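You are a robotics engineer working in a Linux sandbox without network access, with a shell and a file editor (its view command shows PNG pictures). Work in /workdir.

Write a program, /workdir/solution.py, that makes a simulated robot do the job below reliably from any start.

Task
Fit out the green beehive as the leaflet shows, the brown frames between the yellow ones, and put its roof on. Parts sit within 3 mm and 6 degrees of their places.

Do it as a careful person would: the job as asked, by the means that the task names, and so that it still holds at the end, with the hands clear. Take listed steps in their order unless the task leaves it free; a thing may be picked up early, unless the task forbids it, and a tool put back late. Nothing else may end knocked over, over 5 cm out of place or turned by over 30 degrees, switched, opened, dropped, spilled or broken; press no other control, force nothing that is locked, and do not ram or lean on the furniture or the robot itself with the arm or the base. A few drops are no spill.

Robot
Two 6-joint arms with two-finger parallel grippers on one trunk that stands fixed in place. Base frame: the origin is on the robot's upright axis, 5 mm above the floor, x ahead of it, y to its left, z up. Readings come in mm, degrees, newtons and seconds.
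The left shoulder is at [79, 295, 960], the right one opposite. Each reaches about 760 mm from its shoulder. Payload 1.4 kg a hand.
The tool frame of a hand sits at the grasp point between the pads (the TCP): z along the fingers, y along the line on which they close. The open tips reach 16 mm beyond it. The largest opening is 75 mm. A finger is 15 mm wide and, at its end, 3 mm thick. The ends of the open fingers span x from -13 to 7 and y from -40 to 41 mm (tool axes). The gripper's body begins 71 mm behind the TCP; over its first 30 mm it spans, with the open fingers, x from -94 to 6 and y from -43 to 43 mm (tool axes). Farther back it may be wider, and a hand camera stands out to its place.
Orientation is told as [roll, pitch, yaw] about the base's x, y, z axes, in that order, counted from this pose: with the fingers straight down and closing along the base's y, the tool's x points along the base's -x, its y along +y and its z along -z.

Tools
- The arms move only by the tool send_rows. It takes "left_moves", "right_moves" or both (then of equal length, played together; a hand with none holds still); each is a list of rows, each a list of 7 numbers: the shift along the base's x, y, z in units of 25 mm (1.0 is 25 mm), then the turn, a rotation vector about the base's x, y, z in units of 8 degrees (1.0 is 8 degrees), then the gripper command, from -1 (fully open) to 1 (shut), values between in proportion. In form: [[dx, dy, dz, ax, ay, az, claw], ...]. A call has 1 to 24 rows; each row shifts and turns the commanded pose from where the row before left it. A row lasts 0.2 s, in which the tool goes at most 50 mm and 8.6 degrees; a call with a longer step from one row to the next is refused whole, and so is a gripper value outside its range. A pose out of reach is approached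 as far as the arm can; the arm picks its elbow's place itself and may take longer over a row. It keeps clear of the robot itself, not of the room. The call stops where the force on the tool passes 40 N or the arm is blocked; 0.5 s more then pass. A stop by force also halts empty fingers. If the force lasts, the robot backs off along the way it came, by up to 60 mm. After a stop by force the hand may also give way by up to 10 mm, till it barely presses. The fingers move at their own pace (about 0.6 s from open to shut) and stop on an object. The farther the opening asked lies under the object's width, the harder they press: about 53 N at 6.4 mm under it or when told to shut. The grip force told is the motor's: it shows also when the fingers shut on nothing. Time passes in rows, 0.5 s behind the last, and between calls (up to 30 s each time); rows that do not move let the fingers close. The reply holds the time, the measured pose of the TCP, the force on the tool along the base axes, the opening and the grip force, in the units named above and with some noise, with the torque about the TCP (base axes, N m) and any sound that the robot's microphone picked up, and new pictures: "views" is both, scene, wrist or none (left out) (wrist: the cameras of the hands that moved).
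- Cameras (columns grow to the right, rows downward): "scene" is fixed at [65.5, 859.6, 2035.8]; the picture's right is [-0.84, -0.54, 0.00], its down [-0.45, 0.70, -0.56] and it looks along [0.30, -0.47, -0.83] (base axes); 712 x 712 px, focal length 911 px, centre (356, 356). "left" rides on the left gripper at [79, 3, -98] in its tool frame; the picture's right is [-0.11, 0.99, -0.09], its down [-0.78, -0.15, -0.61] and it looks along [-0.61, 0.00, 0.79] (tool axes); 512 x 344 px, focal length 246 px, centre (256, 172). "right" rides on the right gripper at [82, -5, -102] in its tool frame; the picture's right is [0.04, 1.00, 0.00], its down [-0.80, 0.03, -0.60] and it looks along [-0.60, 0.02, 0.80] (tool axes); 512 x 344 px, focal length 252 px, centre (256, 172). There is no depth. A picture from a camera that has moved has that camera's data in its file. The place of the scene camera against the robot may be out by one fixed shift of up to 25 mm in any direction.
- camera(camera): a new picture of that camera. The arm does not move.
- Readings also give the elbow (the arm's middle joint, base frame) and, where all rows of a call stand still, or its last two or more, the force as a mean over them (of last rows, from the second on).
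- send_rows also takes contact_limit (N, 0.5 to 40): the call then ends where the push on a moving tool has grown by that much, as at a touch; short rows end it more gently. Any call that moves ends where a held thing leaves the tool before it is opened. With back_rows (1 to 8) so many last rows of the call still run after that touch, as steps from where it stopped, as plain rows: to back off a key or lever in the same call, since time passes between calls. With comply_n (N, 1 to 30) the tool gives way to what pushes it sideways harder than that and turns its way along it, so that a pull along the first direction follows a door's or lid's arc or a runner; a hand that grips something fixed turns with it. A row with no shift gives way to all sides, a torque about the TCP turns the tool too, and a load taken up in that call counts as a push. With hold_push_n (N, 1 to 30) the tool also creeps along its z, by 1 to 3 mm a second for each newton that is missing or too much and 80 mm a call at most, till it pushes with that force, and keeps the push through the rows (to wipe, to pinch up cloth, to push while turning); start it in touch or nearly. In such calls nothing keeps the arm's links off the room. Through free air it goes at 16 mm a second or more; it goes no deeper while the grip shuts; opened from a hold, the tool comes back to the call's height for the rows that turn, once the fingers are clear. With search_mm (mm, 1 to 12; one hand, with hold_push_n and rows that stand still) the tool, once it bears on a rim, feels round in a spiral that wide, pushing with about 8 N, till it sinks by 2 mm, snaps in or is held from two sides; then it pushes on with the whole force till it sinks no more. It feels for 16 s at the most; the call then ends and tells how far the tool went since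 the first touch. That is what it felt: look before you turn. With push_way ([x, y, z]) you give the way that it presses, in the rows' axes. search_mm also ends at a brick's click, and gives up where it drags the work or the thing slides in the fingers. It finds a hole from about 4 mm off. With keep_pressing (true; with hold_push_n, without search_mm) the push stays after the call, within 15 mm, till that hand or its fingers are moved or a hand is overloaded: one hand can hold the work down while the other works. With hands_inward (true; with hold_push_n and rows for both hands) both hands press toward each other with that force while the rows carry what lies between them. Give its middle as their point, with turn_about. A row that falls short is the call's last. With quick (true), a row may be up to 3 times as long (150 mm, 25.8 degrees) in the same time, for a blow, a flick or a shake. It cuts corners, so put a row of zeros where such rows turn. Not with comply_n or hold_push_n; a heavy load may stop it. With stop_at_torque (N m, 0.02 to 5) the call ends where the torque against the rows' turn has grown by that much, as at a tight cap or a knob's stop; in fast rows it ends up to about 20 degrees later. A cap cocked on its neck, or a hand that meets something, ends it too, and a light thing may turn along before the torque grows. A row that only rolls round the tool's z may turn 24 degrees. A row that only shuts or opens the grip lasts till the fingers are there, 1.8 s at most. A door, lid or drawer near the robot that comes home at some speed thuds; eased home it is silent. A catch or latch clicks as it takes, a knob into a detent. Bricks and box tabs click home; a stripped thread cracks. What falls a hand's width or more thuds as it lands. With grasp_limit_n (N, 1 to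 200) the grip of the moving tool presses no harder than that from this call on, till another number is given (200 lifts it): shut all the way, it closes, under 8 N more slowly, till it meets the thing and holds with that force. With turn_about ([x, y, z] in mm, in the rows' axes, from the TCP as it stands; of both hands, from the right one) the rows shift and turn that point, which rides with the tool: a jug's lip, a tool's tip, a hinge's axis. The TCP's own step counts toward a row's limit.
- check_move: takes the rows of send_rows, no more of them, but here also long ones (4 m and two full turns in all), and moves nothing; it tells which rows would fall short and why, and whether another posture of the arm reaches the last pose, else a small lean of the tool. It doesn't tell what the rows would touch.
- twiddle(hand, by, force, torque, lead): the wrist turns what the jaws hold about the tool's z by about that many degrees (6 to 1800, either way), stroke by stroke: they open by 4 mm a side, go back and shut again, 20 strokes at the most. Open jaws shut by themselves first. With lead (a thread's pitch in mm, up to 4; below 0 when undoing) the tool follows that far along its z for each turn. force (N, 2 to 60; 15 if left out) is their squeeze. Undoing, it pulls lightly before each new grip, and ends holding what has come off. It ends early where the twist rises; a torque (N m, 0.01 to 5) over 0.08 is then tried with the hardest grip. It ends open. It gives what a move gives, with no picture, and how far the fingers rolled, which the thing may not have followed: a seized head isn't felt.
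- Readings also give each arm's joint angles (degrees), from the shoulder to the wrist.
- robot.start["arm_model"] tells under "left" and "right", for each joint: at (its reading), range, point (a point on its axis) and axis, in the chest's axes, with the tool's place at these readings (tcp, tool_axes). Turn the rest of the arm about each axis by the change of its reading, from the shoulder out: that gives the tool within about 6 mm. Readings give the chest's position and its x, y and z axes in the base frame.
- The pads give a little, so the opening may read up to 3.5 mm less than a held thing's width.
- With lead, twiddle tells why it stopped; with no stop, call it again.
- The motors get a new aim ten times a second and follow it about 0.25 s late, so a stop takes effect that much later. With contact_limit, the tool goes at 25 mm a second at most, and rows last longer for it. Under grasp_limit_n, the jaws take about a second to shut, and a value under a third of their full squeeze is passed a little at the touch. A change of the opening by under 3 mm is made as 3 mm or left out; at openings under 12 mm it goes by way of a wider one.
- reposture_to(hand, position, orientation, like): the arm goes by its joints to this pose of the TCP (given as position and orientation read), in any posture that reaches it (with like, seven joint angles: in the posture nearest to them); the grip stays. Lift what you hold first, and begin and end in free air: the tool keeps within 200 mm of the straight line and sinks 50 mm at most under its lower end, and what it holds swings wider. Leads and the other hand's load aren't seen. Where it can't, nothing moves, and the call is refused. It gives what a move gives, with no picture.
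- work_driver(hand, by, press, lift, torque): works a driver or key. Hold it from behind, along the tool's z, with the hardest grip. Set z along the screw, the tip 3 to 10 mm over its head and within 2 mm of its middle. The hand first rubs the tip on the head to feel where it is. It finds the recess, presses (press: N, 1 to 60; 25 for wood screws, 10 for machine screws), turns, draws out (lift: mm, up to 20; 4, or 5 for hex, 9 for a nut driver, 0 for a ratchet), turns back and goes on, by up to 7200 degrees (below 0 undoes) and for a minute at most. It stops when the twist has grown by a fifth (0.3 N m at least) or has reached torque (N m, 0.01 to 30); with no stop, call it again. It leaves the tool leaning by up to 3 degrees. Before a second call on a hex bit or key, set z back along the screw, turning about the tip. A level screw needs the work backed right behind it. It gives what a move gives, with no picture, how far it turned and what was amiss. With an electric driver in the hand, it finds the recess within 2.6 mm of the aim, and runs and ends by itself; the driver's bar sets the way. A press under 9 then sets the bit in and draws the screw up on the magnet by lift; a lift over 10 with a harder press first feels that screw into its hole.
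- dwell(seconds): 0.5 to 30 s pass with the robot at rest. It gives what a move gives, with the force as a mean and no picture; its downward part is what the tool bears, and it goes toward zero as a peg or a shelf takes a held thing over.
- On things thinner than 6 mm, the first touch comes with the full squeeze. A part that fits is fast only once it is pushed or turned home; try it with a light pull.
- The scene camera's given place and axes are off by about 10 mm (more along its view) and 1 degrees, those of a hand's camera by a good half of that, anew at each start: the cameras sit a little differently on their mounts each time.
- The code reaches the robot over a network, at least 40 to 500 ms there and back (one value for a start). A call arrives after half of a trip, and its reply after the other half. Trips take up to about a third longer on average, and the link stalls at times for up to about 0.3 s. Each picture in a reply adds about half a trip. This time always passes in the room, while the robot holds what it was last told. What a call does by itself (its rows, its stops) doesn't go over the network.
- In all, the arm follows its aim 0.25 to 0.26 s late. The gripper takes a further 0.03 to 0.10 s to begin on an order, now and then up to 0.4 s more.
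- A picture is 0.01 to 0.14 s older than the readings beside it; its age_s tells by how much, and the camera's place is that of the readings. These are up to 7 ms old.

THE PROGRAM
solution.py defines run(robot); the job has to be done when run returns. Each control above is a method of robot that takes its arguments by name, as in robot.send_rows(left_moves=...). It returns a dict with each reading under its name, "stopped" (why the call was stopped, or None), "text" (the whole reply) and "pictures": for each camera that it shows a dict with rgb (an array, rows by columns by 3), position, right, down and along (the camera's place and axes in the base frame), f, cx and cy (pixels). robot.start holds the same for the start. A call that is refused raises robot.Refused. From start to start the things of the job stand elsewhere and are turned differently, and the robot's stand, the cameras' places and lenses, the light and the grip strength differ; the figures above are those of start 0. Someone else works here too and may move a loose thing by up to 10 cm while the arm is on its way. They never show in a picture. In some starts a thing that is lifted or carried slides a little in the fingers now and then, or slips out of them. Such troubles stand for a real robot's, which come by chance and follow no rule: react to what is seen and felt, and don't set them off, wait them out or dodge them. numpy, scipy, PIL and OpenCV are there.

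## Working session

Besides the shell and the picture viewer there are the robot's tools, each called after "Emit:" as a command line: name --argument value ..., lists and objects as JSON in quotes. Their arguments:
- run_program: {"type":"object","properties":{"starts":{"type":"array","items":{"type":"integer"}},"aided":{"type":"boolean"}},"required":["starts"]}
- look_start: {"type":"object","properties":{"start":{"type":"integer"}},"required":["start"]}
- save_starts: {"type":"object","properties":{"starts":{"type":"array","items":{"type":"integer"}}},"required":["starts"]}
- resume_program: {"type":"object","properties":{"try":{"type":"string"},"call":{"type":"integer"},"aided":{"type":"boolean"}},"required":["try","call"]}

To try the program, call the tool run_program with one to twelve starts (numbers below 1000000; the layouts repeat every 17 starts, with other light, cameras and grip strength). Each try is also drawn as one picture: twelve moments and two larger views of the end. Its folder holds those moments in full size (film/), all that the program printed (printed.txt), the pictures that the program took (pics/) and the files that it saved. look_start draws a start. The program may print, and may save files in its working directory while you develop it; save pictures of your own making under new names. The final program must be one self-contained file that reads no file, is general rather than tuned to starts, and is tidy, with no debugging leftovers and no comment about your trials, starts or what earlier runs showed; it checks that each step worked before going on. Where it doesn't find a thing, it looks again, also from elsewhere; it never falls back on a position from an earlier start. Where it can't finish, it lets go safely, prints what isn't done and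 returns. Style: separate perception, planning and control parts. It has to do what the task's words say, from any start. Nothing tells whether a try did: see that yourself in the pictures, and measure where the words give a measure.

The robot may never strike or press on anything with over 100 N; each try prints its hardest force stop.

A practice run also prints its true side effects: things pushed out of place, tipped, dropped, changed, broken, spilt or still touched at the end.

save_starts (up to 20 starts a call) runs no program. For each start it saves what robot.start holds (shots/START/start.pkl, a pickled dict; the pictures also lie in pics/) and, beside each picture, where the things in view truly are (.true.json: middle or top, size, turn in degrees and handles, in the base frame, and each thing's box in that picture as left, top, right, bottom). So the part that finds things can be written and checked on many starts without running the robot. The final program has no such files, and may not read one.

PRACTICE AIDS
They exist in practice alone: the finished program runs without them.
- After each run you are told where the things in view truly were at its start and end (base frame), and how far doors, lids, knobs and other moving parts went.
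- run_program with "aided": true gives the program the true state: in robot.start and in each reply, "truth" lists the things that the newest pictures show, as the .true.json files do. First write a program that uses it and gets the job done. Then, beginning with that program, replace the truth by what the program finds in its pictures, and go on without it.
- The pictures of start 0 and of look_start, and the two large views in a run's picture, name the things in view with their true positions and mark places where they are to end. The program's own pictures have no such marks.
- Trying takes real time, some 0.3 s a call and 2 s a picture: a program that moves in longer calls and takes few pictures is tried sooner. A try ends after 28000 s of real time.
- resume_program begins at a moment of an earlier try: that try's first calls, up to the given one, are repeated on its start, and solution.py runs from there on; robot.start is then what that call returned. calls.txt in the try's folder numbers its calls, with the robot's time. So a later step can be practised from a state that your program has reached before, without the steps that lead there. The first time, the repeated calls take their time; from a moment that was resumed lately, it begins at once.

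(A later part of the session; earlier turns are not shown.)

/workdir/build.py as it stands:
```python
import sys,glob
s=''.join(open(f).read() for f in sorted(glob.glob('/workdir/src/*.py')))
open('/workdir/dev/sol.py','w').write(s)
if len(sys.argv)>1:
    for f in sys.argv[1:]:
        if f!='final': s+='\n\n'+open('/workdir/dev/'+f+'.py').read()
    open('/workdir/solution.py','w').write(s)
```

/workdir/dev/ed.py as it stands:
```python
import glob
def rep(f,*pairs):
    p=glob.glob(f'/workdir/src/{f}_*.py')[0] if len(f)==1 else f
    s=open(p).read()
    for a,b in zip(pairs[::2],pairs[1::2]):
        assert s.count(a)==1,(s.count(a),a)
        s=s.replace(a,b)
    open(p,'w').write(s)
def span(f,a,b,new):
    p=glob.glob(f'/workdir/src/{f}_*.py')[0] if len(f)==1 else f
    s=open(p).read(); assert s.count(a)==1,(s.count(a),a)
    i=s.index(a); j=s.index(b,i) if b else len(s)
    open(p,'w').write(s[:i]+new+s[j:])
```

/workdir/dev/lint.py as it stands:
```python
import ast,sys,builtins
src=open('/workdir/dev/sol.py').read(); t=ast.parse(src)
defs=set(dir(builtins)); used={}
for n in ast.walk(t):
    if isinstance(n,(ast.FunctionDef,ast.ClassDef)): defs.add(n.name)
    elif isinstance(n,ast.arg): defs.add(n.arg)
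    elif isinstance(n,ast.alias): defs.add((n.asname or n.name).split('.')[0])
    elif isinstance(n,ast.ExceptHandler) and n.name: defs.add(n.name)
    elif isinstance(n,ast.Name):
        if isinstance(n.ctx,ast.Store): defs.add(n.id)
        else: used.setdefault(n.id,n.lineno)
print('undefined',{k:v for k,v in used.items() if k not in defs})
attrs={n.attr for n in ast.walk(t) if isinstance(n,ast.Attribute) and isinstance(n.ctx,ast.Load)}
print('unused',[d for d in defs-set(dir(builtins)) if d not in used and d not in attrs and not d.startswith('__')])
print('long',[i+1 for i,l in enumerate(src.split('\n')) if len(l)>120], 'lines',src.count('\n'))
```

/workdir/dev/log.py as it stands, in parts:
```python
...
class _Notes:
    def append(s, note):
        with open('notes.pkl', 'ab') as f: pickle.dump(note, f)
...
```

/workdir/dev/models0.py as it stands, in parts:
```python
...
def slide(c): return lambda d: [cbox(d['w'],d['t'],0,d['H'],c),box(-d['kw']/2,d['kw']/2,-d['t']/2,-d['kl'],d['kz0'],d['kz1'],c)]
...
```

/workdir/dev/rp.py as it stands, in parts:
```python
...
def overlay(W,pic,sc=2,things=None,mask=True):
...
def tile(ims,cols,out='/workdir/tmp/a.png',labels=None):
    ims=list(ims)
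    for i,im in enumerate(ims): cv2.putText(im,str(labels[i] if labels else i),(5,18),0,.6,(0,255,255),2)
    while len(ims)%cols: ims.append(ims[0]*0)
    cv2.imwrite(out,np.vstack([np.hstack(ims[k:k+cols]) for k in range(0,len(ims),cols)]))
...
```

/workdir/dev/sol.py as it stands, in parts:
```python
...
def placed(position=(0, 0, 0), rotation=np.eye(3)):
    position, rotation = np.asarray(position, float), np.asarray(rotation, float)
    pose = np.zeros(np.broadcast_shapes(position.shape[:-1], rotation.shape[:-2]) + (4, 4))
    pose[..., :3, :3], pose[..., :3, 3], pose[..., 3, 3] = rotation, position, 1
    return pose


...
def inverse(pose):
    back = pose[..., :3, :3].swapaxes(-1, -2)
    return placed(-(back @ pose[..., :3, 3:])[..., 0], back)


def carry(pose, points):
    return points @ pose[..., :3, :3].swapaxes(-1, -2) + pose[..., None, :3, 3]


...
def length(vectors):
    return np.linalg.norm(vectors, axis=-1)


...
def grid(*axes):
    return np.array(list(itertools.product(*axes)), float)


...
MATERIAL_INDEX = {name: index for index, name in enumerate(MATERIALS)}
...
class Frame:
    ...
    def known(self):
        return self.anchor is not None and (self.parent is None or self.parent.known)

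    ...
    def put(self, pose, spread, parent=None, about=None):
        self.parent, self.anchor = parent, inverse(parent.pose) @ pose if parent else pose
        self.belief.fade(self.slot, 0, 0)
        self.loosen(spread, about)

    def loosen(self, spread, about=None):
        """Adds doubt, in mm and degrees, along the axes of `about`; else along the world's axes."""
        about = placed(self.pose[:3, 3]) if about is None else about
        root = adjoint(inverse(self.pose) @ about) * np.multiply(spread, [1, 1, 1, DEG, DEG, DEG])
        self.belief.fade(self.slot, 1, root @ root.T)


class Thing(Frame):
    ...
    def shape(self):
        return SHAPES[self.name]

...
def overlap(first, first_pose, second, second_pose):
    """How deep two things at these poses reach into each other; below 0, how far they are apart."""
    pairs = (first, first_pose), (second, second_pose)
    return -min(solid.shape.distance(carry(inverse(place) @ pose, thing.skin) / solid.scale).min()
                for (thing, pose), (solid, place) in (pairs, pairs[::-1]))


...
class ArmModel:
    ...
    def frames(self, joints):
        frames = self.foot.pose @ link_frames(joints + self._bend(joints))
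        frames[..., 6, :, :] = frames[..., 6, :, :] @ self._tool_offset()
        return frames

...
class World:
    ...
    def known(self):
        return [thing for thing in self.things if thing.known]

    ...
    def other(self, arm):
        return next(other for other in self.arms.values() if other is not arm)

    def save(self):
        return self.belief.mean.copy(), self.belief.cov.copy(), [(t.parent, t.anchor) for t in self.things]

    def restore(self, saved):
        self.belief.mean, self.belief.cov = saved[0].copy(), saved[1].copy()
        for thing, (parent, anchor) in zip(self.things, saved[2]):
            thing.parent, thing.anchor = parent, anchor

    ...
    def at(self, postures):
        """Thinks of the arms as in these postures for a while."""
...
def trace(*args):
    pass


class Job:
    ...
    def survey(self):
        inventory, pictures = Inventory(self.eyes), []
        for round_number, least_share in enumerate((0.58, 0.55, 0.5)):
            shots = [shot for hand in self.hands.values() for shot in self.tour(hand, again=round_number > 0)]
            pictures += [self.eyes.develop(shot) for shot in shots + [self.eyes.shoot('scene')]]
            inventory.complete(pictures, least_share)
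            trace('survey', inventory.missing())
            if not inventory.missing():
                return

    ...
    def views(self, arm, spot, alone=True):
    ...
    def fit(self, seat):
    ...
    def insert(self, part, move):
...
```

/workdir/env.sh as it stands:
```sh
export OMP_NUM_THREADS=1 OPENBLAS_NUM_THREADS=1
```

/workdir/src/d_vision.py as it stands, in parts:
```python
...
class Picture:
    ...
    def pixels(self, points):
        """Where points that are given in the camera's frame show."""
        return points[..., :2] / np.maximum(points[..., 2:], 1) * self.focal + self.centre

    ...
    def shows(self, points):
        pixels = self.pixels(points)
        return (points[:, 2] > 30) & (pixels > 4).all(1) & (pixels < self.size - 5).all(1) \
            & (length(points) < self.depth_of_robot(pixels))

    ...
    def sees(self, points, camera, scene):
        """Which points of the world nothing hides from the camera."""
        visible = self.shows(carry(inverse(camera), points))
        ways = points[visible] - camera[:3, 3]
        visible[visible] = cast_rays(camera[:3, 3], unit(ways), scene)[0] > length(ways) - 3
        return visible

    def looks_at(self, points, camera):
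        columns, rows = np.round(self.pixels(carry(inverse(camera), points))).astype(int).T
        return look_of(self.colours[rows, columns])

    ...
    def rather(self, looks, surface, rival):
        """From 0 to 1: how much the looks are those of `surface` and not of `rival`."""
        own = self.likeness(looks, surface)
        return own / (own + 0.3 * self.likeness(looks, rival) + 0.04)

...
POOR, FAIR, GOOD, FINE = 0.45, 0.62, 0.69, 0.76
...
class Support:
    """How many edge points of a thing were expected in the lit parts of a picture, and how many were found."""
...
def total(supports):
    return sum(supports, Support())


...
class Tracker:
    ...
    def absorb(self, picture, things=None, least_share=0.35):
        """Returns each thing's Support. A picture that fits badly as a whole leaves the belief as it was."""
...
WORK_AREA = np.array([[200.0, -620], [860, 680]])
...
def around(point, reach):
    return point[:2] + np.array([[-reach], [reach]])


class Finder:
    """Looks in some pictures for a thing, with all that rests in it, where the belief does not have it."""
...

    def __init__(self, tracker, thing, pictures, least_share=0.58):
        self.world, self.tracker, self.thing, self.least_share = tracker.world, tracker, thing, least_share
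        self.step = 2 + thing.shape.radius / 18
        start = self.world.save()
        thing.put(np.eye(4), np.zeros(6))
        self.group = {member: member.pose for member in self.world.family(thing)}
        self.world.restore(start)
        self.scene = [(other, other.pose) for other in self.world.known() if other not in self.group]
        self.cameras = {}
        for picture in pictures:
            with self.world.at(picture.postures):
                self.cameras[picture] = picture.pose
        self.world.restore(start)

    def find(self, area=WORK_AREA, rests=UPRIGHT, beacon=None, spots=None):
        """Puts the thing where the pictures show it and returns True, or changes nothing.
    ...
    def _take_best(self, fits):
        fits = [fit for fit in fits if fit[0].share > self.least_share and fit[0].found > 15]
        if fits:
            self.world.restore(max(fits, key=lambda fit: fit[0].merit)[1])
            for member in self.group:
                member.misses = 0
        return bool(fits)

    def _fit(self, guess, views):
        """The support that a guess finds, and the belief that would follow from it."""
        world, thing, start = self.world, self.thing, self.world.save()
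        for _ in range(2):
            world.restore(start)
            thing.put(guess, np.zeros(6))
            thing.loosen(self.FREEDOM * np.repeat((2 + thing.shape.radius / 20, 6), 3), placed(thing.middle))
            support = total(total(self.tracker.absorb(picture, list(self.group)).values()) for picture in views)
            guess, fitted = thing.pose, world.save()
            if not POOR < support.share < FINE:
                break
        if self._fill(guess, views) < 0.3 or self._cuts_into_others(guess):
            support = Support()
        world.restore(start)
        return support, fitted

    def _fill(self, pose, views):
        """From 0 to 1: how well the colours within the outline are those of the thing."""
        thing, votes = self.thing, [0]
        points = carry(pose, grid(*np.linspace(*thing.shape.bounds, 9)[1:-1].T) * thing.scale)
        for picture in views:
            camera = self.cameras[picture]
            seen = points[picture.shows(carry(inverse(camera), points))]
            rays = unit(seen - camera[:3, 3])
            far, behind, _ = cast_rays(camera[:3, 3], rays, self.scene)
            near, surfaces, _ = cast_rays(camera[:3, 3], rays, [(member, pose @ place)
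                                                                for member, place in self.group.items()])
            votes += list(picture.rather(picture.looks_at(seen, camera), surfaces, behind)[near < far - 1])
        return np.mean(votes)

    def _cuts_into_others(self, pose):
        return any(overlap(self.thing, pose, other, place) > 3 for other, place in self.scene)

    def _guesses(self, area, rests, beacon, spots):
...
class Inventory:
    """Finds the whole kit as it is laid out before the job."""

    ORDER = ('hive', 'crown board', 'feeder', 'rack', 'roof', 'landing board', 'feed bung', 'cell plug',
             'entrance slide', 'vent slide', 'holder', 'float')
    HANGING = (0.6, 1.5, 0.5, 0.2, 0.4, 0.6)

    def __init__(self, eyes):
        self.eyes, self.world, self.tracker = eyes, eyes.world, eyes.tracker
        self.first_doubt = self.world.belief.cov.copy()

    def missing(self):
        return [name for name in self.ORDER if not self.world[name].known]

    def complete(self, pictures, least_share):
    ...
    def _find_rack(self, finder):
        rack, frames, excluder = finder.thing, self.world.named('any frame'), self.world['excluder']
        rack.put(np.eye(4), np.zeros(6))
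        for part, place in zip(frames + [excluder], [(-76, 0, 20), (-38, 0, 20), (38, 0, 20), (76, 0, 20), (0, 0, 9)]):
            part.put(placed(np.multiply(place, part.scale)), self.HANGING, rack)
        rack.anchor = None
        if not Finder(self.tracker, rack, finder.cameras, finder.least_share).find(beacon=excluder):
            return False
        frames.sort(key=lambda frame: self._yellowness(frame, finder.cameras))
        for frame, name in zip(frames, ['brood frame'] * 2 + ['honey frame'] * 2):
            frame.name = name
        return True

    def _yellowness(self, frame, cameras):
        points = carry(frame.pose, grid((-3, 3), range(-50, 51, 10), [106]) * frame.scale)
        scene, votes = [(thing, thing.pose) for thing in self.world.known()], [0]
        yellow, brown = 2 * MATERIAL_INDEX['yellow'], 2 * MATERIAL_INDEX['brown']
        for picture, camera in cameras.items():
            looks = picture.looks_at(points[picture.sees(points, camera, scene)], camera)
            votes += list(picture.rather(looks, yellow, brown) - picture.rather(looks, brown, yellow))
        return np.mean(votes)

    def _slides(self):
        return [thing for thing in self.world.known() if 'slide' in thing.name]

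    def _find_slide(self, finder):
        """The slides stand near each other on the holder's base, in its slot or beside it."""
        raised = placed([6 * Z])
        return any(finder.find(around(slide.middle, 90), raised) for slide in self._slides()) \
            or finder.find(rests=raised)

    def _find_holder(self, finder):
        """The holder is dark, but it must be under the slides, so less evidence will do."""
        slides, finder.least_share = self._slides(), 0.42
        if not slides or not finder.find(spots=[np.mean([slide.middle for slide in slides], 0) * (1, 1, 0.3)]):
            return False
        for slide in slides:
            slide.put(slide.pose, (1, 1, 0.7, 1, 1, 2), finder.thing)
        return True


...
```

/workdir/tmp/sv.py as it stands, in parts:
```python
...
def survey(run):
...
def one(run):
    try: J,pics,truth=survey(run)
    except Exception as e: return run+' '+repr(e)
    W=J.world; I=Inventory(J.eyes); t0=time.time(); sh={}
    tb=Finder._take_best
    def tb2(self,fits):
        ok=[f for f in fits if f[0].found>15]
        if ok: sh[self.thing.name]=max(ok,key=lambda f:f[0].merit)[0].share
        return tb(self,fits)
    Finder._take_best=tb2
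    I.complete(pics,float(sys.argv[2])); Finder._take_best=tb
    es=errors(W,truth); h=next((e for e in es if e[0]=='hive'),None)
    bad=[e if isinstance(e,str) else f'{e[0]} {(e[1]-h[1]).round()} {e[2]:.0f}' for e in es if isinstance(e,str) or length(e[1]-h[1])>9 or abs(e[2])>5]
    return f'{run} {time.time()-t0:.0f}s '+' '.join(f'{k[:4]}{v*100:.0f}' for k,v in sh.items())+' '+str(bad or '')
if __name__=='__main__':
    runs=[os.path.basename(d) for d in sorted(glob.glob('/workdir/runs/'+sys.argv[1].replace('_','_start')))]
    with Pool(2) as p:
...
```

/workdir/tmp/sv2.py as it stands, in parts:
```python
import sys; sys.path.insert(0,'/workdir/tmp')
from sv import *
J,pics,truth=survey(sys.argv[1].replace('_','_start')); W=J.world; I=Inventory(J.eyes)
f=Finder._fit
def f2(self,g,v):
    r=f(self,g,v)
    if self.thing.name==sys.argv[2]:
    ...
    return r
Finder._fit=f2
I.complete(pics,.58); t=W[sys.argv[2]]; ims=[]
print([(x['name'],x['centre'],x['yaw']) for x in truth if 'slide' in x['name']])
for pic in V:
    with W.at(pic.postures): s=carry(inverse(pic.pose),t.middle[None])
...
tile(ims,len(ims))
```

View /workdir/tmp/a.png

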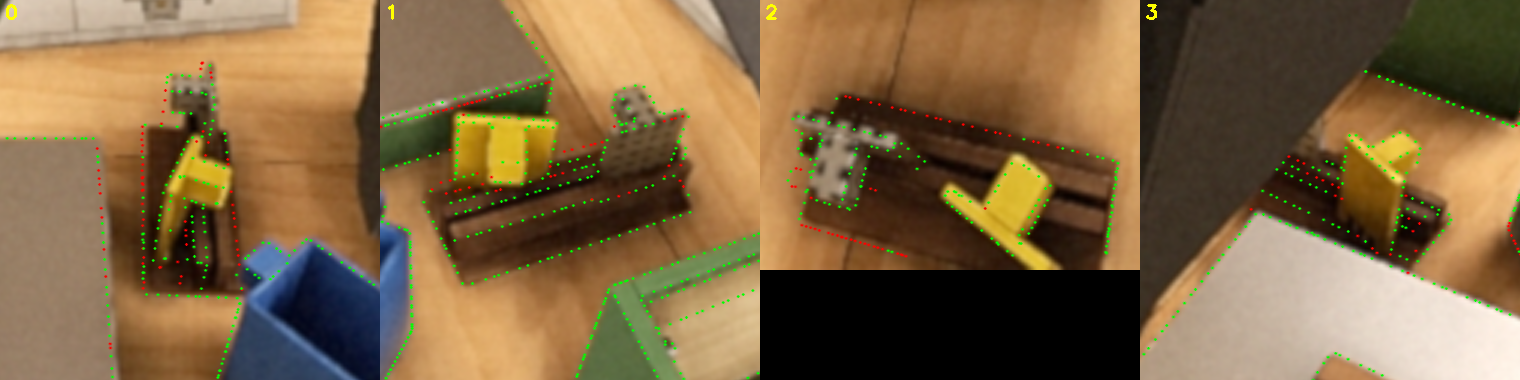

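```bash
cd /workdir; . ./env.sh; tail -4 /tmp/bash_jobs.1000/81e527bd25d6/stdout; sed -i 's/^Finder._fit=f2/Finder._fit=f2\nci=Finder._cuts_into_others; fi=Finder._fill\ndef ci2(self,pose):\n    if self.thing.name==sys.argv[2]: print("   cut",max((round(overlap(self.thing,pose,o,p),1),o.name) for o,p in self.scene),end=" ")\n    return ci(self,pose)\ndef fi2(self,*a):\n    r=fi(self,*a)\n    if self.thing.name==sys.argv[2]: print("   fill",round(r,2),end=" ")\n    return r\nFinder._cuts_into_others=ci2; Finder._fill=fi2/' tmp/sv2.py; (python tmp/sv2.py 014_37 holder; python tmp/sv2.py 014_47 holder;  python tmp/sv2.py 018_1003 holder) > tmp/o1 & sleep 70; python tmp/sv2.py 018_1001 'entrance slide' > tmp/o2; wait; cat tmp/o1 tmp/o2; sed -n 196,208p src/b_shapes.py
```

```text
018_start66 56s hive84 crow85 feed83 rack80 roof86 land86 feed86 cell82 entr74 vent64 hold83 floa84 
018_start67 56s hive81 crow86 feed82 rack81 roof83 land86 feed85 cell82 entr75 vent74 hold82 floa84 
018_start71 65s hive81 crow83 feed83 rack82 roof82 land85 feed85 cell83 entr77 vent73 hold59 floa83 ['holder [-2. 19. -0.] 1']
018_start74 69s hive80 crow84 feed81 rack79 roof83 land84 feed86 cell84 entr76 vent73 hold83 floa84 
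   fill 0.82    cut (np.float64(1.0), 'entrance slide') [559. 303.] -165 -> [560. 314.] -174 0.56/126
   fill 0.81    cut (np.float64(2.2), 'entrance slide') [560. 298.] 15 -> [559. 317.] 4 0.57/127
[('entrance slide', [525.0, 301.0, 767.0], -20.0), ('vent slide', [590.0, 304.0, 767.0], -179.0), ('slide holder', [559.0, 298.0, 745.0], -179.0)]
   fill 0.86    cut (np.float64(1.0), 'roof') [472. 397.] -165 -> [475. 395.] -174 0.57/188
   fill 0.85    cut (np.float64(-0.8), 'entrance slide') [474. 392.] 15 -> [470. 398.] 17 0.50/232
[('entrance slide', [448.0, 374.0, 771.0], -166.0), ('vent slide', [506.0, 388.0, 771.0], -166.0), ('slide holder', [478.0, 376.0, 750.0], -166.0)]
   fill 0.85    cut (np.float64(0.3), 'entrance slide') [544. 359.] 180 -> [538. 379.] 172 0.56/166
   fill 0.83    cut (np.float64(-0.5), 'vent slide') [544. 354.] 0 -> [542. 377.] -9 0.49/197
[('entrance slide', [567.0, 350.0, 772.0], -8.0), ('vent slide', [511.0, 360.0, 772.0], 152.0), ('slide holder', [538.0, 360.0, 750.0], -8.0)]
   fill 0.37    cut (np.float64(2.3), 'honey frame') [ 450. -316.] -15 -> [ 448. -318.] -9 0.57/33
   fill 0.56    cut (np.float64(2.5), 'honey frame') [ 448. -322.] 165 -> [ 453. -324.] 169 0.45/4
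   fill 0.43    cut (np.float64(1.0), 'crown board') [ 214. -378.] 90 -> [ 214. -378.] 90 0.16/6
   fill 0.29 [ 221. -378.] -90 -> [ 221. -378.] -90 0.00/0
   fill 0.35    cut (np.float64(7.6), 'honey frame') [ 434. -393.] 75 -> [ 434. -393.] 75 0.00/0
   fill 0.38    cut (np.float64(7.5), 'honey frame') [ 440. -395.] -105 -> [ 438. -399.] -108 0.00/0
   fill 0.68    cut (np.float64(6.1), 'brood frame') [ 492. -417.] 0 -> [ 492. -419.] 4 0.00/0
   fill 0.67    cut (np.float64(5.9), 'honey frame') [ 492. -423.] 180 -> [ 491. -422.] 174 0.00/0
   fill 0.57    cut (np.float64(4.6), 'honey frame') [ 502. -328.] -165 -> [ 501. -329.] -173 0.00/0
   fill 0.53    cut (np.float64(6.9), 'honey frame') [ 500. -322.] 15 -> [ 502. -321.] 16 0.00/0
   fill 0.57    cut (np.float64(4.4), 'honey frame') [ 493. -382.] 15 -> [ 493. -381.] 12 0.00/0
   fill 0.49    cut (np.float64(1.6), 'excluder') [ 495. -388.] -165 -> [ 495. -388.] -165 0.27/21
   fill 0.83    cut (np.float64(-5.2), 'feeder') [683. -34.] -165 -> [682. -33.] -161 0.49/38
   fill 0.79    cut (np.float64(-5.5), 'feeder') [681. -28.] 15 -> [678. -24.] 5 0.51/33
   fill 0.65    cut (np.float64(-5.3), 'feeder') [764.   0.] 30 -> [763.   2.] 33 0.42/60
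   fill 0.66    cut (np.float64(-12.0), 'feeder') [767.  -5.] -150 -> [767.  -4.] -149 0.39/54
   fill 0.37    cut (np.float64(1.0), 'crown board') [ 262. -403.] -90 -> [ 262. -403.] -90 0.26/25
   fill 0.3 [ 256. -403.] 90 -> [ 255. -402.] 90 0.00/0
   fill 0.73    cut (np.float64(-5.9), 'feeder') [648.  31.] -60 -> [652.  25.] -63 0.50/67
   fill 0.71    cut (np.float64(-7.2), 'feeder') [643.  27.] 120 -> [635.  19.] 123 0.42/80
   fill 0.47    cut (np.float64(7.5), 'honey frame') [ 454. -378.] 60 -> [ 453. -381.] 59 0.00/0
   fill 0.44    cut (np.float64(7.6), 'honey frame') [ 460. -382.] -120 -> [ 460. -388.] -126 0.00/0
   fill 0.61    cut (np.float64(-18.7), 'crown board') [ 256. -276.] -165 -> [ 255. -267.] -155 0.35/79
   fill 0.41    cut (np.float64(-12.7), 'crown board') [ 255. -270.] 15 -> [ 255. -272.] 22 0.32/80
[('entrance slide', [477.0, 186.0, 764.0], -125.0), ('vent slide', [442.0, 135.0, 764.0], -125.0), ('slide holder', [464.0, 158.0, 745.0], -125.0)]


def slide_solids(material):
    return [slab(39.9, 4, (0, 59.9), material), box((-6.7, 6.7), (-21.7, -2), (44.4, 59.5), material)]


SHAPES = {name: Shape(solids) for name, solids in {
    'hive': hive_solids(),
    'rack': rack_solids(),
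    'holder': [slab(120, 50, (0, 5.1), 'dark wood'), box((-60, 60), (-3.8, 2.2), (5.1, 28), 'dark wood'),
               box((-60, 60), (7.5, 13.6), (5.1, 28), 'dark wood')],
    'landing board': [slab(70, 52, (0, 5.2), 'white'), box((-14.6, 14.6), (-26, -16.4), (5.2, 21.2), 'white')],
    'entrance slide': slide_solids('yellow'),Traceback (most recent call last):
  File "/workdir/tmp/sv2.py", line 23, in <module>
    with W.at(pic.postures): s=carry(inverse(pic.pose),t.middle[None])
                                                       ^^^^^^^^
  File "/workdir/dev/sol.py", line 532, in middle
    return self.middle_pose[:3, 3]
           ^^^^^^^^^^^^^^^^
  File "/workdir/dev/sol.py", line 528, in middle_pose
    return self.pose @ placed(self.shape.middle * self.scale)
           ^^^^^^^^^
  File "/workdir/dev/sol.py", line 485, in pose
    return self.parent.pose @ self.local_pose if self.parent else self.local_pose
                                                                  ^^^^^^^^^^^^^^^
  File "/workdir/dev/sol.py", line 481, in local_pose
    return self.anchor @ moved(self.belief.mean[self.slot])
           ~~~~~~~~~~~~^~~~~~~~~~~~~~~~~~~~~~~~~~~~~~~~~~~~
ValueError: matmul: Input operand 0 does not have enough dimensions (has 0, gufunc core with signature (n?,k),(k,m?)->(n?,m?) requires 1)
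```

```bash
cd /workdir/dev; python - <<'E'
from ed import rep, span
span('d','''    def _fit(self, guess, views):''','''    def _fill(self, pose, views):''','''    def _fit(self, guess, views):
        """The support that a guess finds, and the belief that would follow from it. Any one view may mislead."""
        world, thing, start = self.world, self.thing, self.world.save()
        best, pose, fitted = Support(), guess, start
        for turn in range(3):
            thing.put(pose if turn == 2 else guess, np.zeros(6))
            thing.loosen(self.FREEDOM * np.repeat((2 + thing.shape.radius / 20, 6), 3), placed(thing.middle))
            support = total(total(self.tracker.absorb(picture, list(self.group)).values())
                            for picture in views[turn:] + views[:turn])
            if support.found > best.found:
                best, pose, fitted = support, thing.pose, world.save()
            world.restore(start)
            if not POOR < best.share < FINE:
                break
        return Support() if self._fill(pose, views) < 0.3 or self._cuts_into_others(pose) else best, fitted

''')
rep('d',"""             'entrance slide', 'vent slide', 'holder', 'float')""","""             'entrance slide', 'vent slide', 'entrance slide', 'holder', 'float')""",
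"""        return [name for name in self.ORDER if not self.world[name].known]
""","""        return (name for name in self.ORDER if not self.world[name].known)
""",
"def __init__(self, tracker, thing, pictures, least_share=0.58):","def __init__(self, tracker, thing, pictures, least_share=0.6):")
rep('h',"enumerate((0.58, 0.55, 0.5))","enumerate((FAIR, 0.58, 0.53))",
"""            trace('survey', inventory.missing())
            if not inventory.missing():""","""            trace('survey', list(inventory.missing()))
            if not any(inventory.missing()):""")
E
cd ..; python build.py; . ./env.sh; grep -n "def span" -A12 dev/ed.py; sed -n '/def _fit/,/def _fill/p' src/d_vision.py | tail -5; sed -i "s/runs=\[os.path.basename(d) for d in sorted(glob.glob('\/workdir\/runs\/'+sys.argv\[1\].replace('_','_start')))\]/runs=[os.path.basename(d) for a in sys.argv[1].split() for d in sorted(glob.glob('\/workdir\/runs\/'+a.replace('_','_start')))]/" tmp/sv.py; time python tmp/sv.py '014_37 014_47 018_1001 018_1003 018_71 015_60 018_66 014_42' 0.62
```

```text
9:def span(f,a,b,new):
10-    p=glob.glob(f'/workdir/src/{f}_*.py')[0] if len(f)==1 else f
11-    s=open(p).read(); assert s.count(a)==1,(s.count(a),a)
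12-    i=s.index(a); j=s.index(b,i) if b else len(s)
13-    open(p,'w').write(s[:i]+new+s[j:])
            if not POOR < best.share < FINE:
                break
        return Support() if self._fill(pose, views) < 0.3 or self._cuts_into_others(pose) else best, fitted

    def _fill(self, pose, views):
014_start37 51s hive77 crow86 feed76 rack81 roof82 land85 feed76 cell78 entr78 vent72 hold74 floa79 
014_start47 49s hive84 crow83 feed80 rack80 roof83 land87 feed85 cell85 entr72 vent72 hold55 floa81 ['holder [-10.  27.  -1.] 7']
018_start1001 54s hive82 crow84 feed81 rack77 roof84 land86 feed82 cell75 entr64 vent73 floa80 ['holder MISSING', 'entrance slide [ 199. -213.    1.] -13']
018_start1003 56s hive83 crow84 feed79 rack80 roof81 land86 feed83 cell77 entr73 vent74 hold58 floa77 
018_start71 42s hive81 crow83 feed83 rack81 roof81 land85 feed85 cell83 entr77 vent73 hold80 floa84 
015_start60 47s hive82 crow84 feed79 rack81 roof80 land83 feed84 cell81 entr68 vent63 hold75 floa80 
018_start66 46s hive84 crow85 feed83 rack80 roof86 land86 feed86 cell82 entr75 vent69 hold83 floa84 
014_start42 53s hive77 crow86 feed77 rack77 roof79 land85 feed84 cell80 entr70 vent69 hold79 floa79 
real	3m32.722s
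user	6m44.871s
sys	0m0.839s
```

```bash
cd /workdir; . ./env.sh; (python tmp/sv2.py 014_47 holder; cp tmp/a.png tmp/b1.png) > tmp/o1 & sleep 10; python tmp/sv2.py 018_1001 'entrance slide' > tmp/o2; wait; cat tmp/o1; grep -v '0.00/0' tmp/o2; python -c "
import cv2,numpy as np
a,b=cv2.imread('tmp/b1.png'),cv2.imread('tmp/a.png'); w=max(a.shape[1],b.shape[1]); cv2.imwrite('tmp/a.png',np.vstack([np.pad(x,((0,0),(0,w-x.shape[1]),(0,0))) for x in(a,b)]))"
```

```text
   fill 0.84    cut (np.float64(0.9), 'vent slide') [472. 398.] -165 -> [476. 389.] -174 0.59/196
   fill 0.84    cut (np.float64(-1.3), 'entrance slide') [474. 393.] 15 -> [476. 398.] 14 0.52/244
[('entrance slide', [448.0, 374.0, 771.0], -166.0), ('vent slide', [506.0, 388.0, 771.0], -166.0), ('slide holder', [478.0, 376.0, 750.0], -166.0)]
   fill 0.4    cut (np.float64(1.8), 'honey frame') [ 450. -316.] -15 -> [ 449. -318.] -9 0.50/36
   fill 0.43    cut (np.float64(1.0), 'crown board') [ 214. -378.] 90 -> [ 214. -378.] 90 0.24/7
   fill 0.65    cut (np.float64(-5.1), 'feeder') [764.   0.] 30 -> [763.   2.] 33 0.44/60
   fill 0.66    cut (np.float64(-10.6), 'feeder') [767.  -5.] -150 -> [767.  -3.] -151 0.38/56
   fill 0.34    cut (np.float64(1.1), 'excluder') [ 473. -348.] -15 -> [ 470. -346.] -9 0.44/12
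   fill 0.79    cut (np.float64(-4.5), 'feeder') [685. -37.] -135 -> [685. -36.] -136 0.60/38
   fill 0.7    cut (np.float64(-4.2), 'feeder') [680. -33.] 45 -> [683. -34.] 43 0.52/56
   fill 0.49    cut (np.float64(1.5), 'excluder') [ 495. -388.] -165 -> [ 495. -388.] -165 0.28/21
   fill 0.5    cut (np.float64(1.3), 'rack') [ 519. -457.] -150 -> [ 521. -460.] -140 0.53/16
   fill 0.43    cut (np.float64(0.8), 'rack') [ 516. -451.] 30 -> [ 516. -451.] 30 0.29/10
   fill 0.61    cut (np.float64(-18.4), 'crown board') [ 256. -276.] -165 -> [ 257. -266.] -155 0.33/81
   fill 0.41    cut (np.float64(-13.0), 'crown board') [ 255. -270.] 15 -> [ 255. -272.] 23 0.33/78
   fill 0.3    cut (np.float64(1.0), 'crown board') [ 269. -406.] -165 -> [ 276. -406.] -156 0.33/60
   fill 0.34    cut (np.float64(1.0), 'crown board') [ 267. -400.] 15 -> [ 267. -400.] 15 0.20/40
[('entrance slide', [477.0, 186.0, 764.0], -125.0), ('vent slide', [442.0, 135.0, 764.0], -125.0), ('slide holder', [464.0, 158.0, 745.0], -125.0)]
```

View /workdir/tmp/a.png

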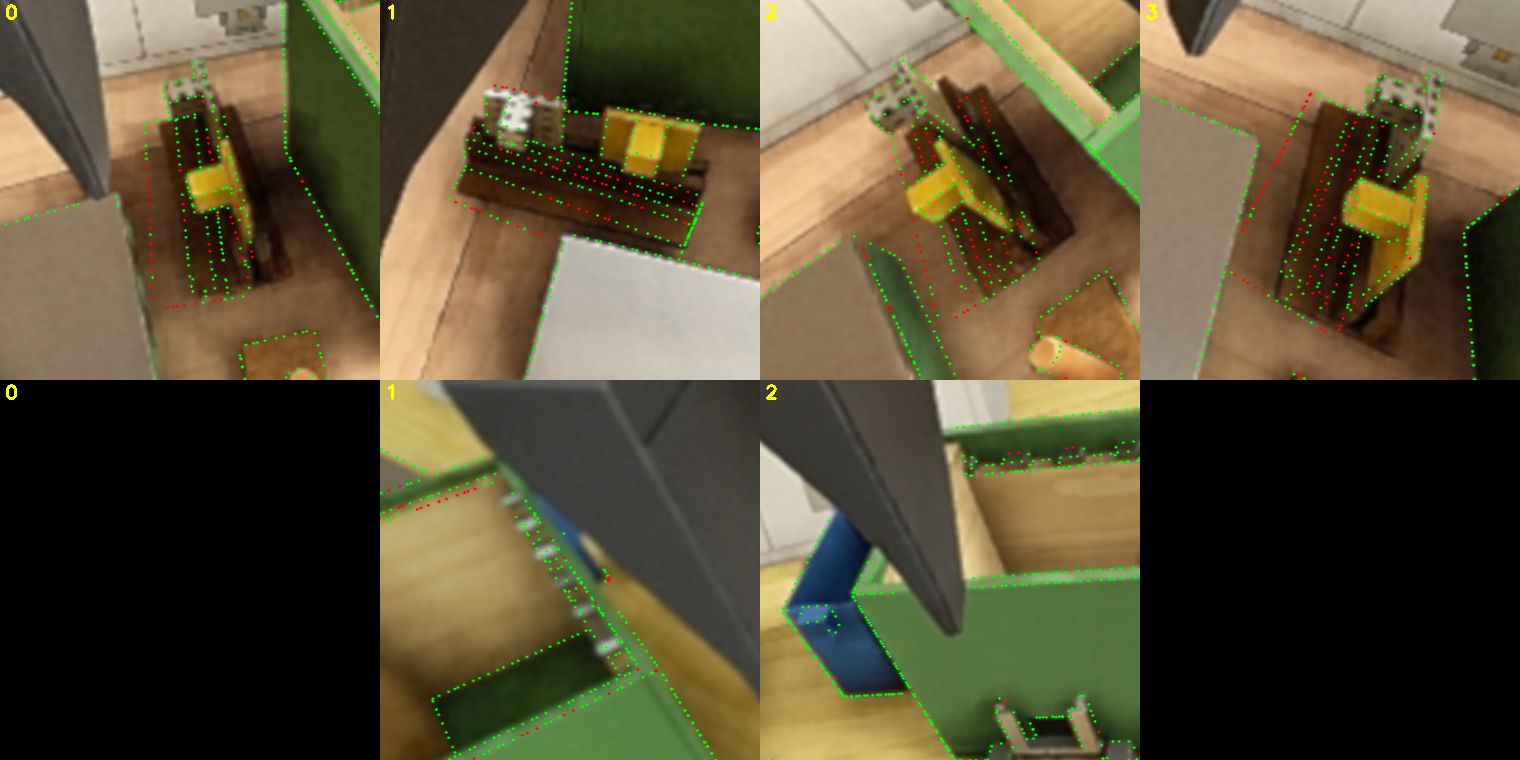

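```bash
cd /workdir/dev; python - <<'E'
from ed import rep, span
rep('d','''        """The holder is dark, but it must be under the slides, so less evidence will do."""
        slides, finder.least_share = self._slides(), 0.42
        if not slides or not finder.find(''','''        """The holder looks much like a shadow, so it is sought only right under the two slides."""
        slides, finder.step = self._slides(), 2
        if len(slides) < 2 or not finder.find(''',
'''        fits = [fit for fit in fits if fit[0].share > self.least_share and fit[0].found > 15]
''','''        least_found = max(15, self.thing.shape.radius * min(len(self.cameras) / 4, 1))
        fits = [fit for fit in fits if fit[0].share > self.least_share and fit[0].found > least_found]
''')
E
cd ..; python build.py; . ./env.sh; python dev/lint.py; sed -i "s/sh\[self.thing.name\]=max(ok,key=lambda f:f\[0\].merit)\[0\].share/sh[self.thing.name]=(max(ok,key=lambda f:f[0].merit)[0],self.thing.shape.radius)/; s/f'{k\[:4\]}{v\*100:.0f}'/f'{k[:3]}{v[0].share*100:.0f}x{v[0].found\/v[1]:.1f}'/" tmp/sv.py; time python tmp/sv.py '014_37 014_47 018_1001 018_1003 018_71 015_60 018_66 014_42' 0.62
```

```text
undefined {}
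unused ['args', '_']
long [] lines 2908
014_start37 54s hiv77x8.8 cro86x3.7 fee76x5.0 rac81x9.6 roo82x4.9 lan85x2.5 fee76x2.7 cel78x2.9 ent78x2.7 ven72x2.0 hol67x2.0 flo79x2.7 
014_start47 51s hiv84x8.8 cro83x3.3 fee79x3.6 rac78x9.7 roo83x3.5 lan86x2.5 fee86x2.5 cel85x2.8 ent72x2.1 ven73x1.7 hol60x1.8 flo81x3.3 ['holder MISSING']
018_start1001 62s hiv82x9.5 cro84x2.4 fee81x3.2 rac77x12.3 roo84x4.4 lan86x3.0 fee82x3.4 cel75x3.0 ent64x1.8 ven73x2.7 hol73x3.3 flo80x2.1 ['entrance slide [-35. -51.   0.] -0']
018_start1003 63s hiv83x7.3 cro84x4.3 fee79x4.9 rac80x8.6 roo81x4.8 lan86x2.8 fee83x3.0 cel77x2.9 ent73x2.7 ven74x2.4 hol69x1.9 flo77x2.8 
018_start71 45s hiv81x7.7 cro83x3.8 fee83x4.7 rac81x9.8 roo81x4.9 lan85x2.7 fee85x3.3 cel83x3.3 ent77x2.4 ven73x1.8 hol81x2.6 flo83x2.4 
015_start60 52s hiv82x6.9 cro84x3.0 fee79x3.5 rac81x10.1 roo80x3.6 lan83x3.0 fee84x2.8 cel81x3.2 ent68x2.6 ven63x2.4 hol74x2.8 flo81x2.7 
018_start66 52s hiv84x8.5 cro85x3.1 fee83x3.4 rac80x10.9 roo86x3.0 lan86x2.5 fee86x3.1 cel82x2.9 ent75x2.4 ven69x2.3 hol83x2.6 flo84x1.7 
014_start42 58s hiv77x7.7 cro86x4.1 fee77x4.4 rac77x11.9 roo79x2.8 lan85x3.0 fee84x3.3 cel80x3.1 ent70x2.6 ven69x2.9 hol79x2.4 flo79x2.6 
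real	3m52.000s
user	7m16.888s
sys	0m1.155s
```

```bash
cd /workdir; grep -n "skin" src/*.py; sed -n 1,75p src/b_shapes.py
```

```text
src/b_shapes.py:67:        self.skin = hull[np.unique(np.round(hull / 4), axis=0, return_index=True)[1]]
src/b_shapes.py:85:        planes = ConvexHull(self.skin - self.core).equations
src/c_belief.py:92:    def skin(self):
src/c_belief.py:93:        return self.shape.skin * self.scale
src/c_belief.py:124:    return -min(solid.shape.distance(carry(inverse(place) @ pose, thing.skin) / solid.scale).min()
src/c_belief.py:257:        for drop in np.arange(0, max(carry(thing.pose, thing.skin)[:, 2].min(), 1), 2):
src/d_vision.py:556:        rests = [placed(-carry(turn, thing.skin)[:, 2].min() * Z) @ turn for turn in thing.shape.rests()]
src/e_planning.py:27:        self.load = carry(load[1], load[0].skin) if load else None
src/e_planning.py:438:        low = carry(part.pose, part.skin)[:, 2].min()


# ======================================================================================================
# Models: the kit
# ======================================================================================================

# Looks of each material as (log brightness, log red/green, log green/blue): the mean on faces that are
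# turned up, the mean on the others, and the spread.
MATERIALS = {
    'table': ((-0.50, 0.14, 0.32), (-0.50, 0.14, 0.32), (0.40, 0.06, 0.08)),
    'black': ((-2.00, 0.03, 0.12), (-2.00, 0.03, 0.12), (0.30, 0.10, 0.12)),
    'robot': ((-1.40, 0.02, 0.03), (-1.40, 0.02, 0.03), (0.45, 0.09, 0.12)),
    'green': ((-0.85, -0.22, 0.46), (-1.05, -0.23, 0.51), (0.50, 0.09, 0.12)),
    'liner': ((-0.70, 0.18, 0.40), (-0.70, 0.18, 0.40), (0.45, 0.09, 0.13)),
    'metal': ((-0.75, -0.02, 0.13), (-0.86, 0.10, 0.30), (0.38, 0.09, 0.12)),
    'lid': ((-0.65, 0.11, 0.17), (-0.78, 0.12, 0.28), (0.30, 0.07, 0.11)),
    'blue': ((-0.75, -0.38, -0.35), (-1.24, -0.34, -0.34), (0.55, 0.20, 0.18)),
    'cork': ((-0.85, 0.38, 0.49), (-1.35, 0.41, 0.52), (0.30, 0.07, 0.11)),
    'handle': ((-0.65, 0.31, 0.45), (-1.15, 0.40, 0.50), (0.28, 0.08, 0.11)),
    'board': ((-0.80, 0.28, 0.22), (-1.55, 0.36, 0.29), (0.30, 0.09, 0.10)),
    'pale': ((-0.15, 0.07, 0.19), (-0.80, 0.20, 0.37), (0.33, 0.07, 0.10)),
    'wood': ((-1.21, 0.33, 0.43), (-1.42, 0.40, 0.47), (0.42, 0.08, 0.13)),
    'dark wood': ((-1.30, 0.36, 0.42), (-1.60, 0.36, 0.38), (0.40, 0.09, 0.16)),
    'white': ((-0.08, 0.01, 0.03), (-0.65, 0.08, 0.15), (0.28, 0.06, 0.10)),
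    'yellow': ((-0.45, 0.11, 0.97), (-1.00, 0.23, 1.04), (0.38, 0.10, 0.26)),
    'brown': ((-0.90, 0.47, 0.33), (-1.50, 0.54, 0.37), (0.35, 0.11, 0.12)),
    'any bar': ((-0.66, 0.29, 0.62), (-1.30, 0.39, 0.70), (0.40, 0.22, 0.36)),
    'comb': ((-0.70, 0.24, 0.48), (-1.20, 0.27, 0.44), (0.58, 0.12, 0.16)),
    'grating': ((-0.50, 0.06, 0.12), (-1.10, 0.15, 0.25), (0.50, 0.10, 0.17)),
    'vent': ((-0.45, 0.04, 0.08), (-1.00, 0.15, 0.26), (0.38, 0.07, 0.11)),
    'orange': ((-0.65, 0.44, 0.82), (-1.20, 0.70, 0.86), (0.28, 0.12, 0.25)),
    'red': ((-0.99, 1.02, 0.13), (-1.55, 1.13, 0.26), (0.32, 0.26, 0.14)),
}
MATERIAL_INDEX = {name: index for index, name in enumerate(MATERIALS)}
BOX, POST, HOLE = range(3)


def box(xs, ys, zs, material):
    low, high = np.sort([xs, ys, zs]).T
    return BOX, low, high, MATERIAL_INDEX[material]


def slab(width, depth, zs, material):
    return box((-width / 2, width / 2), (-depth / 2, depth / 2), zs, material)


def post(diameter, zs, material, at=(0, 0), kind=POST):
    """An upright cylinder; as a HOLE it is bored through the first solid of its shape."""
    half = np.array(BOTH_WAYS) * diameter / 2
    return (kind,) + box(at[0] + half, at[1] + half, zs, material)[1:]


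class Shape:
    """A union of boxes and upright cylinders, with sample points along their edges."""

    SPACING = 2.0

    def __init__(self, solids):
        self.kind, self.low, self.high, self.material = (np.array(column) for column in zip(*solids))
        self.bounds = np.array([self.low.min(0), self.high.max(0)])
        self.middle = self.bounds.mean(0)
        self.core = np.average((self.low + self.high) / 2, 0, np.prod(self.high - self.low, 1))
        self.radius = length(self.bounds[1] - self.middle)
        lines = [line for solid in zip(self.kind, self.low, self.high) for line in self._lines(*solid)]
        self.edge_points, self.edge_ways = (np.vstack(column) for column in zip(*lines))
        hull = np.vstack([points[np.unique(np.r_[0:len(points):8, -1])] for points, _ in lines])
        self.skin = hull[np.unique(np.round(hull / 4), axis=0, return_index=True)[1]]

    def _straight(self, first, last):
        count = max(1, int(length(last - first) / self.SPACING))
        shares = (np.arange(count)[:, None] + 0.9) / (count + 0.8)
        return first + shares * (last - first), np.tile(unit(last - first), (count, 1))

    def _lines(self, kind, low, high):
        if kind == BOX:
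```

```bash
cd /workdir/dev; python - <<'E'
from ed import rep, span
rep('d','''        return any(overlap(self.thing, pose, other, place) > 3 for other, place in self.scene)
''','''        twins = [place for other, place in self.scene if other.shape.radius == self.thing.shape.radius]
        return any(overlap(self.thing, pose, other, place) > 3 for other, place in self.scene) \\
            or any(length((pose - place)[:3, 3]) < 10 for place in twins)
''',
'''        frames.sort(key=lambda frame: self._yellowness(frame, finder.cameras))
''','''        top_bar = grid((-3, 3), range(-50, 51, 10), [106])
        frames.sort(key=lambda frame: self._yellowness(frame, top_bar, 'brown', finder.cameras))
''')
span('d','''    def _yellowness(self, frame, cameras):''','''    def _slides(self):''','''    def _yellowness(self, thing, spots, rival, cameras):
        """From -1 to 1: how much more some spots on the thing look yellow than like the rival material."""
        points = carry(thing.pose, spots * thing.scale)
        scene, votes = [(other, other.pose) for other in self.world.known()], [0]
        yellow, rival = 2 * MATERIAL_INDEX['yellow'], 2 * MATERIAL_INDEX[rival]
        for picture, camera in cameras.items():
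            looks = picture.looks_at(points[picture.sees(points, camera, scene)], camera)
            votes += list(picture.rather(looks, yellow, rival) - picture.rather(looks, rival, yellow))
        return np.mean(votes)

''')
span('d','''        raised = placed([6 * Z])''','''    def _find_holder(''','''        slide, raised = finder.thing, placed([6 * Z])
        if not any(finder.find(area, raised) for area in [around(each.middle, 90) for each in self._slides()]
                   + [WORK_AREA]):
            return False
        entrance, vent = self.world['entrance slide'], self.world['vent slide']
        knob = grid((-4, 0, 4), range(-19, 0, 3), [59.5])
        yellowness = [self._yellowness(each, knob, 'vent', finder.cameras) if each.known else 0
                      for each in (entrance, vent)]
        if yellowness[0] < yellowness[1]:
            entrance.name, vent.name = vent.name, entrance.name
        return True

''')
rep('d','''        slide, raised = finder.thing, placed([6 * Z])
        if not any(finder.find(area, raised) for area in [around(each.middle, 90) for each in self._slides()]
                   + [WORK_AREA]):
''','''        areas = [around(slide.middle, 90) for slide in self._slides()] + [WORK_AREA]
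        if not any(finder.find(area, placed([6 * Z])) for area in areas):
''')
E
cd ..; python build.py; . ./env.sh; python dev/lint.py; time python tmp/sv.py '018_1001 014_47 015_60 015_58' 0.62
```

```text
undefined {}
unused ['_', 'args']
long [] lines 2919
018_start1001 64s hiv82x9.5 cro84x2.4 fee81x3.2 rac77x12.3 roo84x4.4 lan86x3.0 fee82x3.4 cel75x3.0 ent62x1.0 ven73x2.7 flo80x2.1 ['holder MISSING', 'entrance slide MISSING']
014_start47 50s hiv84x8.8 cro83x3.3 fee79x3.6 rac78x9.7 roo83x3.5 lan86x2.5 fee86x2.5 cel85x2.8 ent72x2.1 ven73x1.7 hol60x1.8 flo81x3.3 ['holder MISSING']
015_start60 52s hiv82x6.9 cro84x3.0 fee79x3.5 rac81x10.2 roo80x3.6 lan84x3.0 fee85x2.9 cel80x3.2 ent68x2.6 ven63x2.4 hol75x2.9 flo80x2.7 
015_start58 63s hiv83x11.6 cro86x3.1 fee78x5.4 rac80x12.4 roo83x4.7 lan85x3.2 fee85x3.5 cel77x2.9 ent70x2.2 ven73x2.6 hol77x3.3 flo74x3.0 
real	2m10.128s
user	3m50.048s
sys	0m0.594s
```

```bash
cd /workdir; . ./env.sh; cat > tmp/sv3.py <<'E'
import sys; sys.path.insert(0,'/workdir/tmp')
from sv import *
J,pics,truth=survey('018_start1001'); W=J.world; I=Inventory(J.eyes)
f=Finder._fit; sp=Finder._spots
def f2(self,g,v):
    r=f(self,g,v)
    if 'slide' in self.thing.name:
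        s=W.save(); W.restore(r[1]); p=self.thing.pose if self.thing.known else g; W.restore(s); print(self.thing.name,g[:2,3].round(),round(np.degrees(np.arctan2(g[1,0],g[0,0]))),'->',p[:2,3].round(),round(np.degrees(np.arctan2(p[1,0],p[0,0]))),f'{r[0].share:.2f}/{r[0].expected:.0f}') if length(g[:2,3]-(470,160))<100 else 0
    return r
def sp2(self,*a):
    r=sp(self,*a)
    if 'slide' in self.thing.name: print(self.thing.name,[tuple(x[:2].round().astype(int).tolist()) for x in r])
    return r
Finder._fit=f2; Finder._spots=sp2
I.complete(pics,.62); ims=[]; P=np.array([[477,186,60.]])
for pic in pics:
    with W.at(pic.postures): s=carry(inverse(pic.pose),P)
    if not pic.shows(s)[0] or pic.size[0]!=512: continue
    p=pic.pixels(s)[0]; sc=3; im=cv2.copyMakeBorder(overlay(W,pic,sc,mask=False),400,400,400,400,0); c=np.clip(pic.size*sc-(p+.5)*sc,-200,pic.size*sc+200).astype(int)+400; ims.append(im[c[1]-150:c[1]+150,c[0]-150:c[0]+150].copy())
print(pics[0].surface_mean[0])
tile(ims[:10],5)
E
python tmp/sv3.py
```

```text
entrance slide [(445, -315), (230, -370), (505, -325), (445, -390), (480, -420), (745, 10), (490, -385), (670, -35), (480, -355), (260, -395), (530, -450), (235, -265)]
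vent slide [(440, 135), (420, -360), (450, -350), (215, -620), (490, -460), (480, -395), (200, -605), (470, -340), (535, -365), (725, -25), (435, -100), (745, 5)]
vent slide [451. 129.] -120 -> [451. 128.] -125 0.73/137
vent slide [445. 133.] 60 -> [434. 128.] 59 0.50/136
entrance slide [(488, 178), (403, 118), (473, 163), (513, 58), (408, 53), (473, 123), (418, 218), (388, 68), (398, 188), (498, 218), (513, 188), (488, 58)]
entrance slide [462. 140.] -165 -> [465. 135.] -166 0.00/0
entrance slide [460. 146.] 15 -> [449. 142.] 6 0.51/98
entrance slide [422. 137.] -135 -> [419. 132.] -134 0.44/143
entrance slide [418. 141.] 45 -> [424. 143.] 50 0.49/155
entrance slide [493. 199.] 90 -> [488. 190.] 94 0.39/135
entrance slide [500. 199.] -90 -> [488. 195.] -82 0.38/132
entrance slide [456. 130.] -120 -> [447. 130.] -125 0.00/0
entrance slide [450. 133.] 60 -> [445. 133.] 65 0.00/0
entrance slide [403. 227.] 90 -> [407. 231.] 87 0.37/155
entrance slide [409. 227.] -90 -> [406. 220.] -98 0.35/167
entrance slide [398. 177.] -75 -> [396. 176.] -64 0.32/137
entrance slide [391. 175.] 105 -> [386. 188.] 101 0.29/130
entrance slide [476. 212.] 45 -> [474. 211.] 49 0.45/148
entrance slide [480. 208.] -135 -> [467. 204.] -148 0.42/140
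entrance slide [501. 204.] 0 -> [501. 211.] -3 0.38/140
entrance slide [501. 197.] 180 -> [500. 205.] -179 0.31/141
entrance slide [(445, -315), (505, -325), (230, -370), (485, -420), (445, -390), (490, -385), (670, -35), (480, -355), (745, 10), (625, 25), (235, -265), (465, -380)]
[-0.5   0.18  0.27]
```

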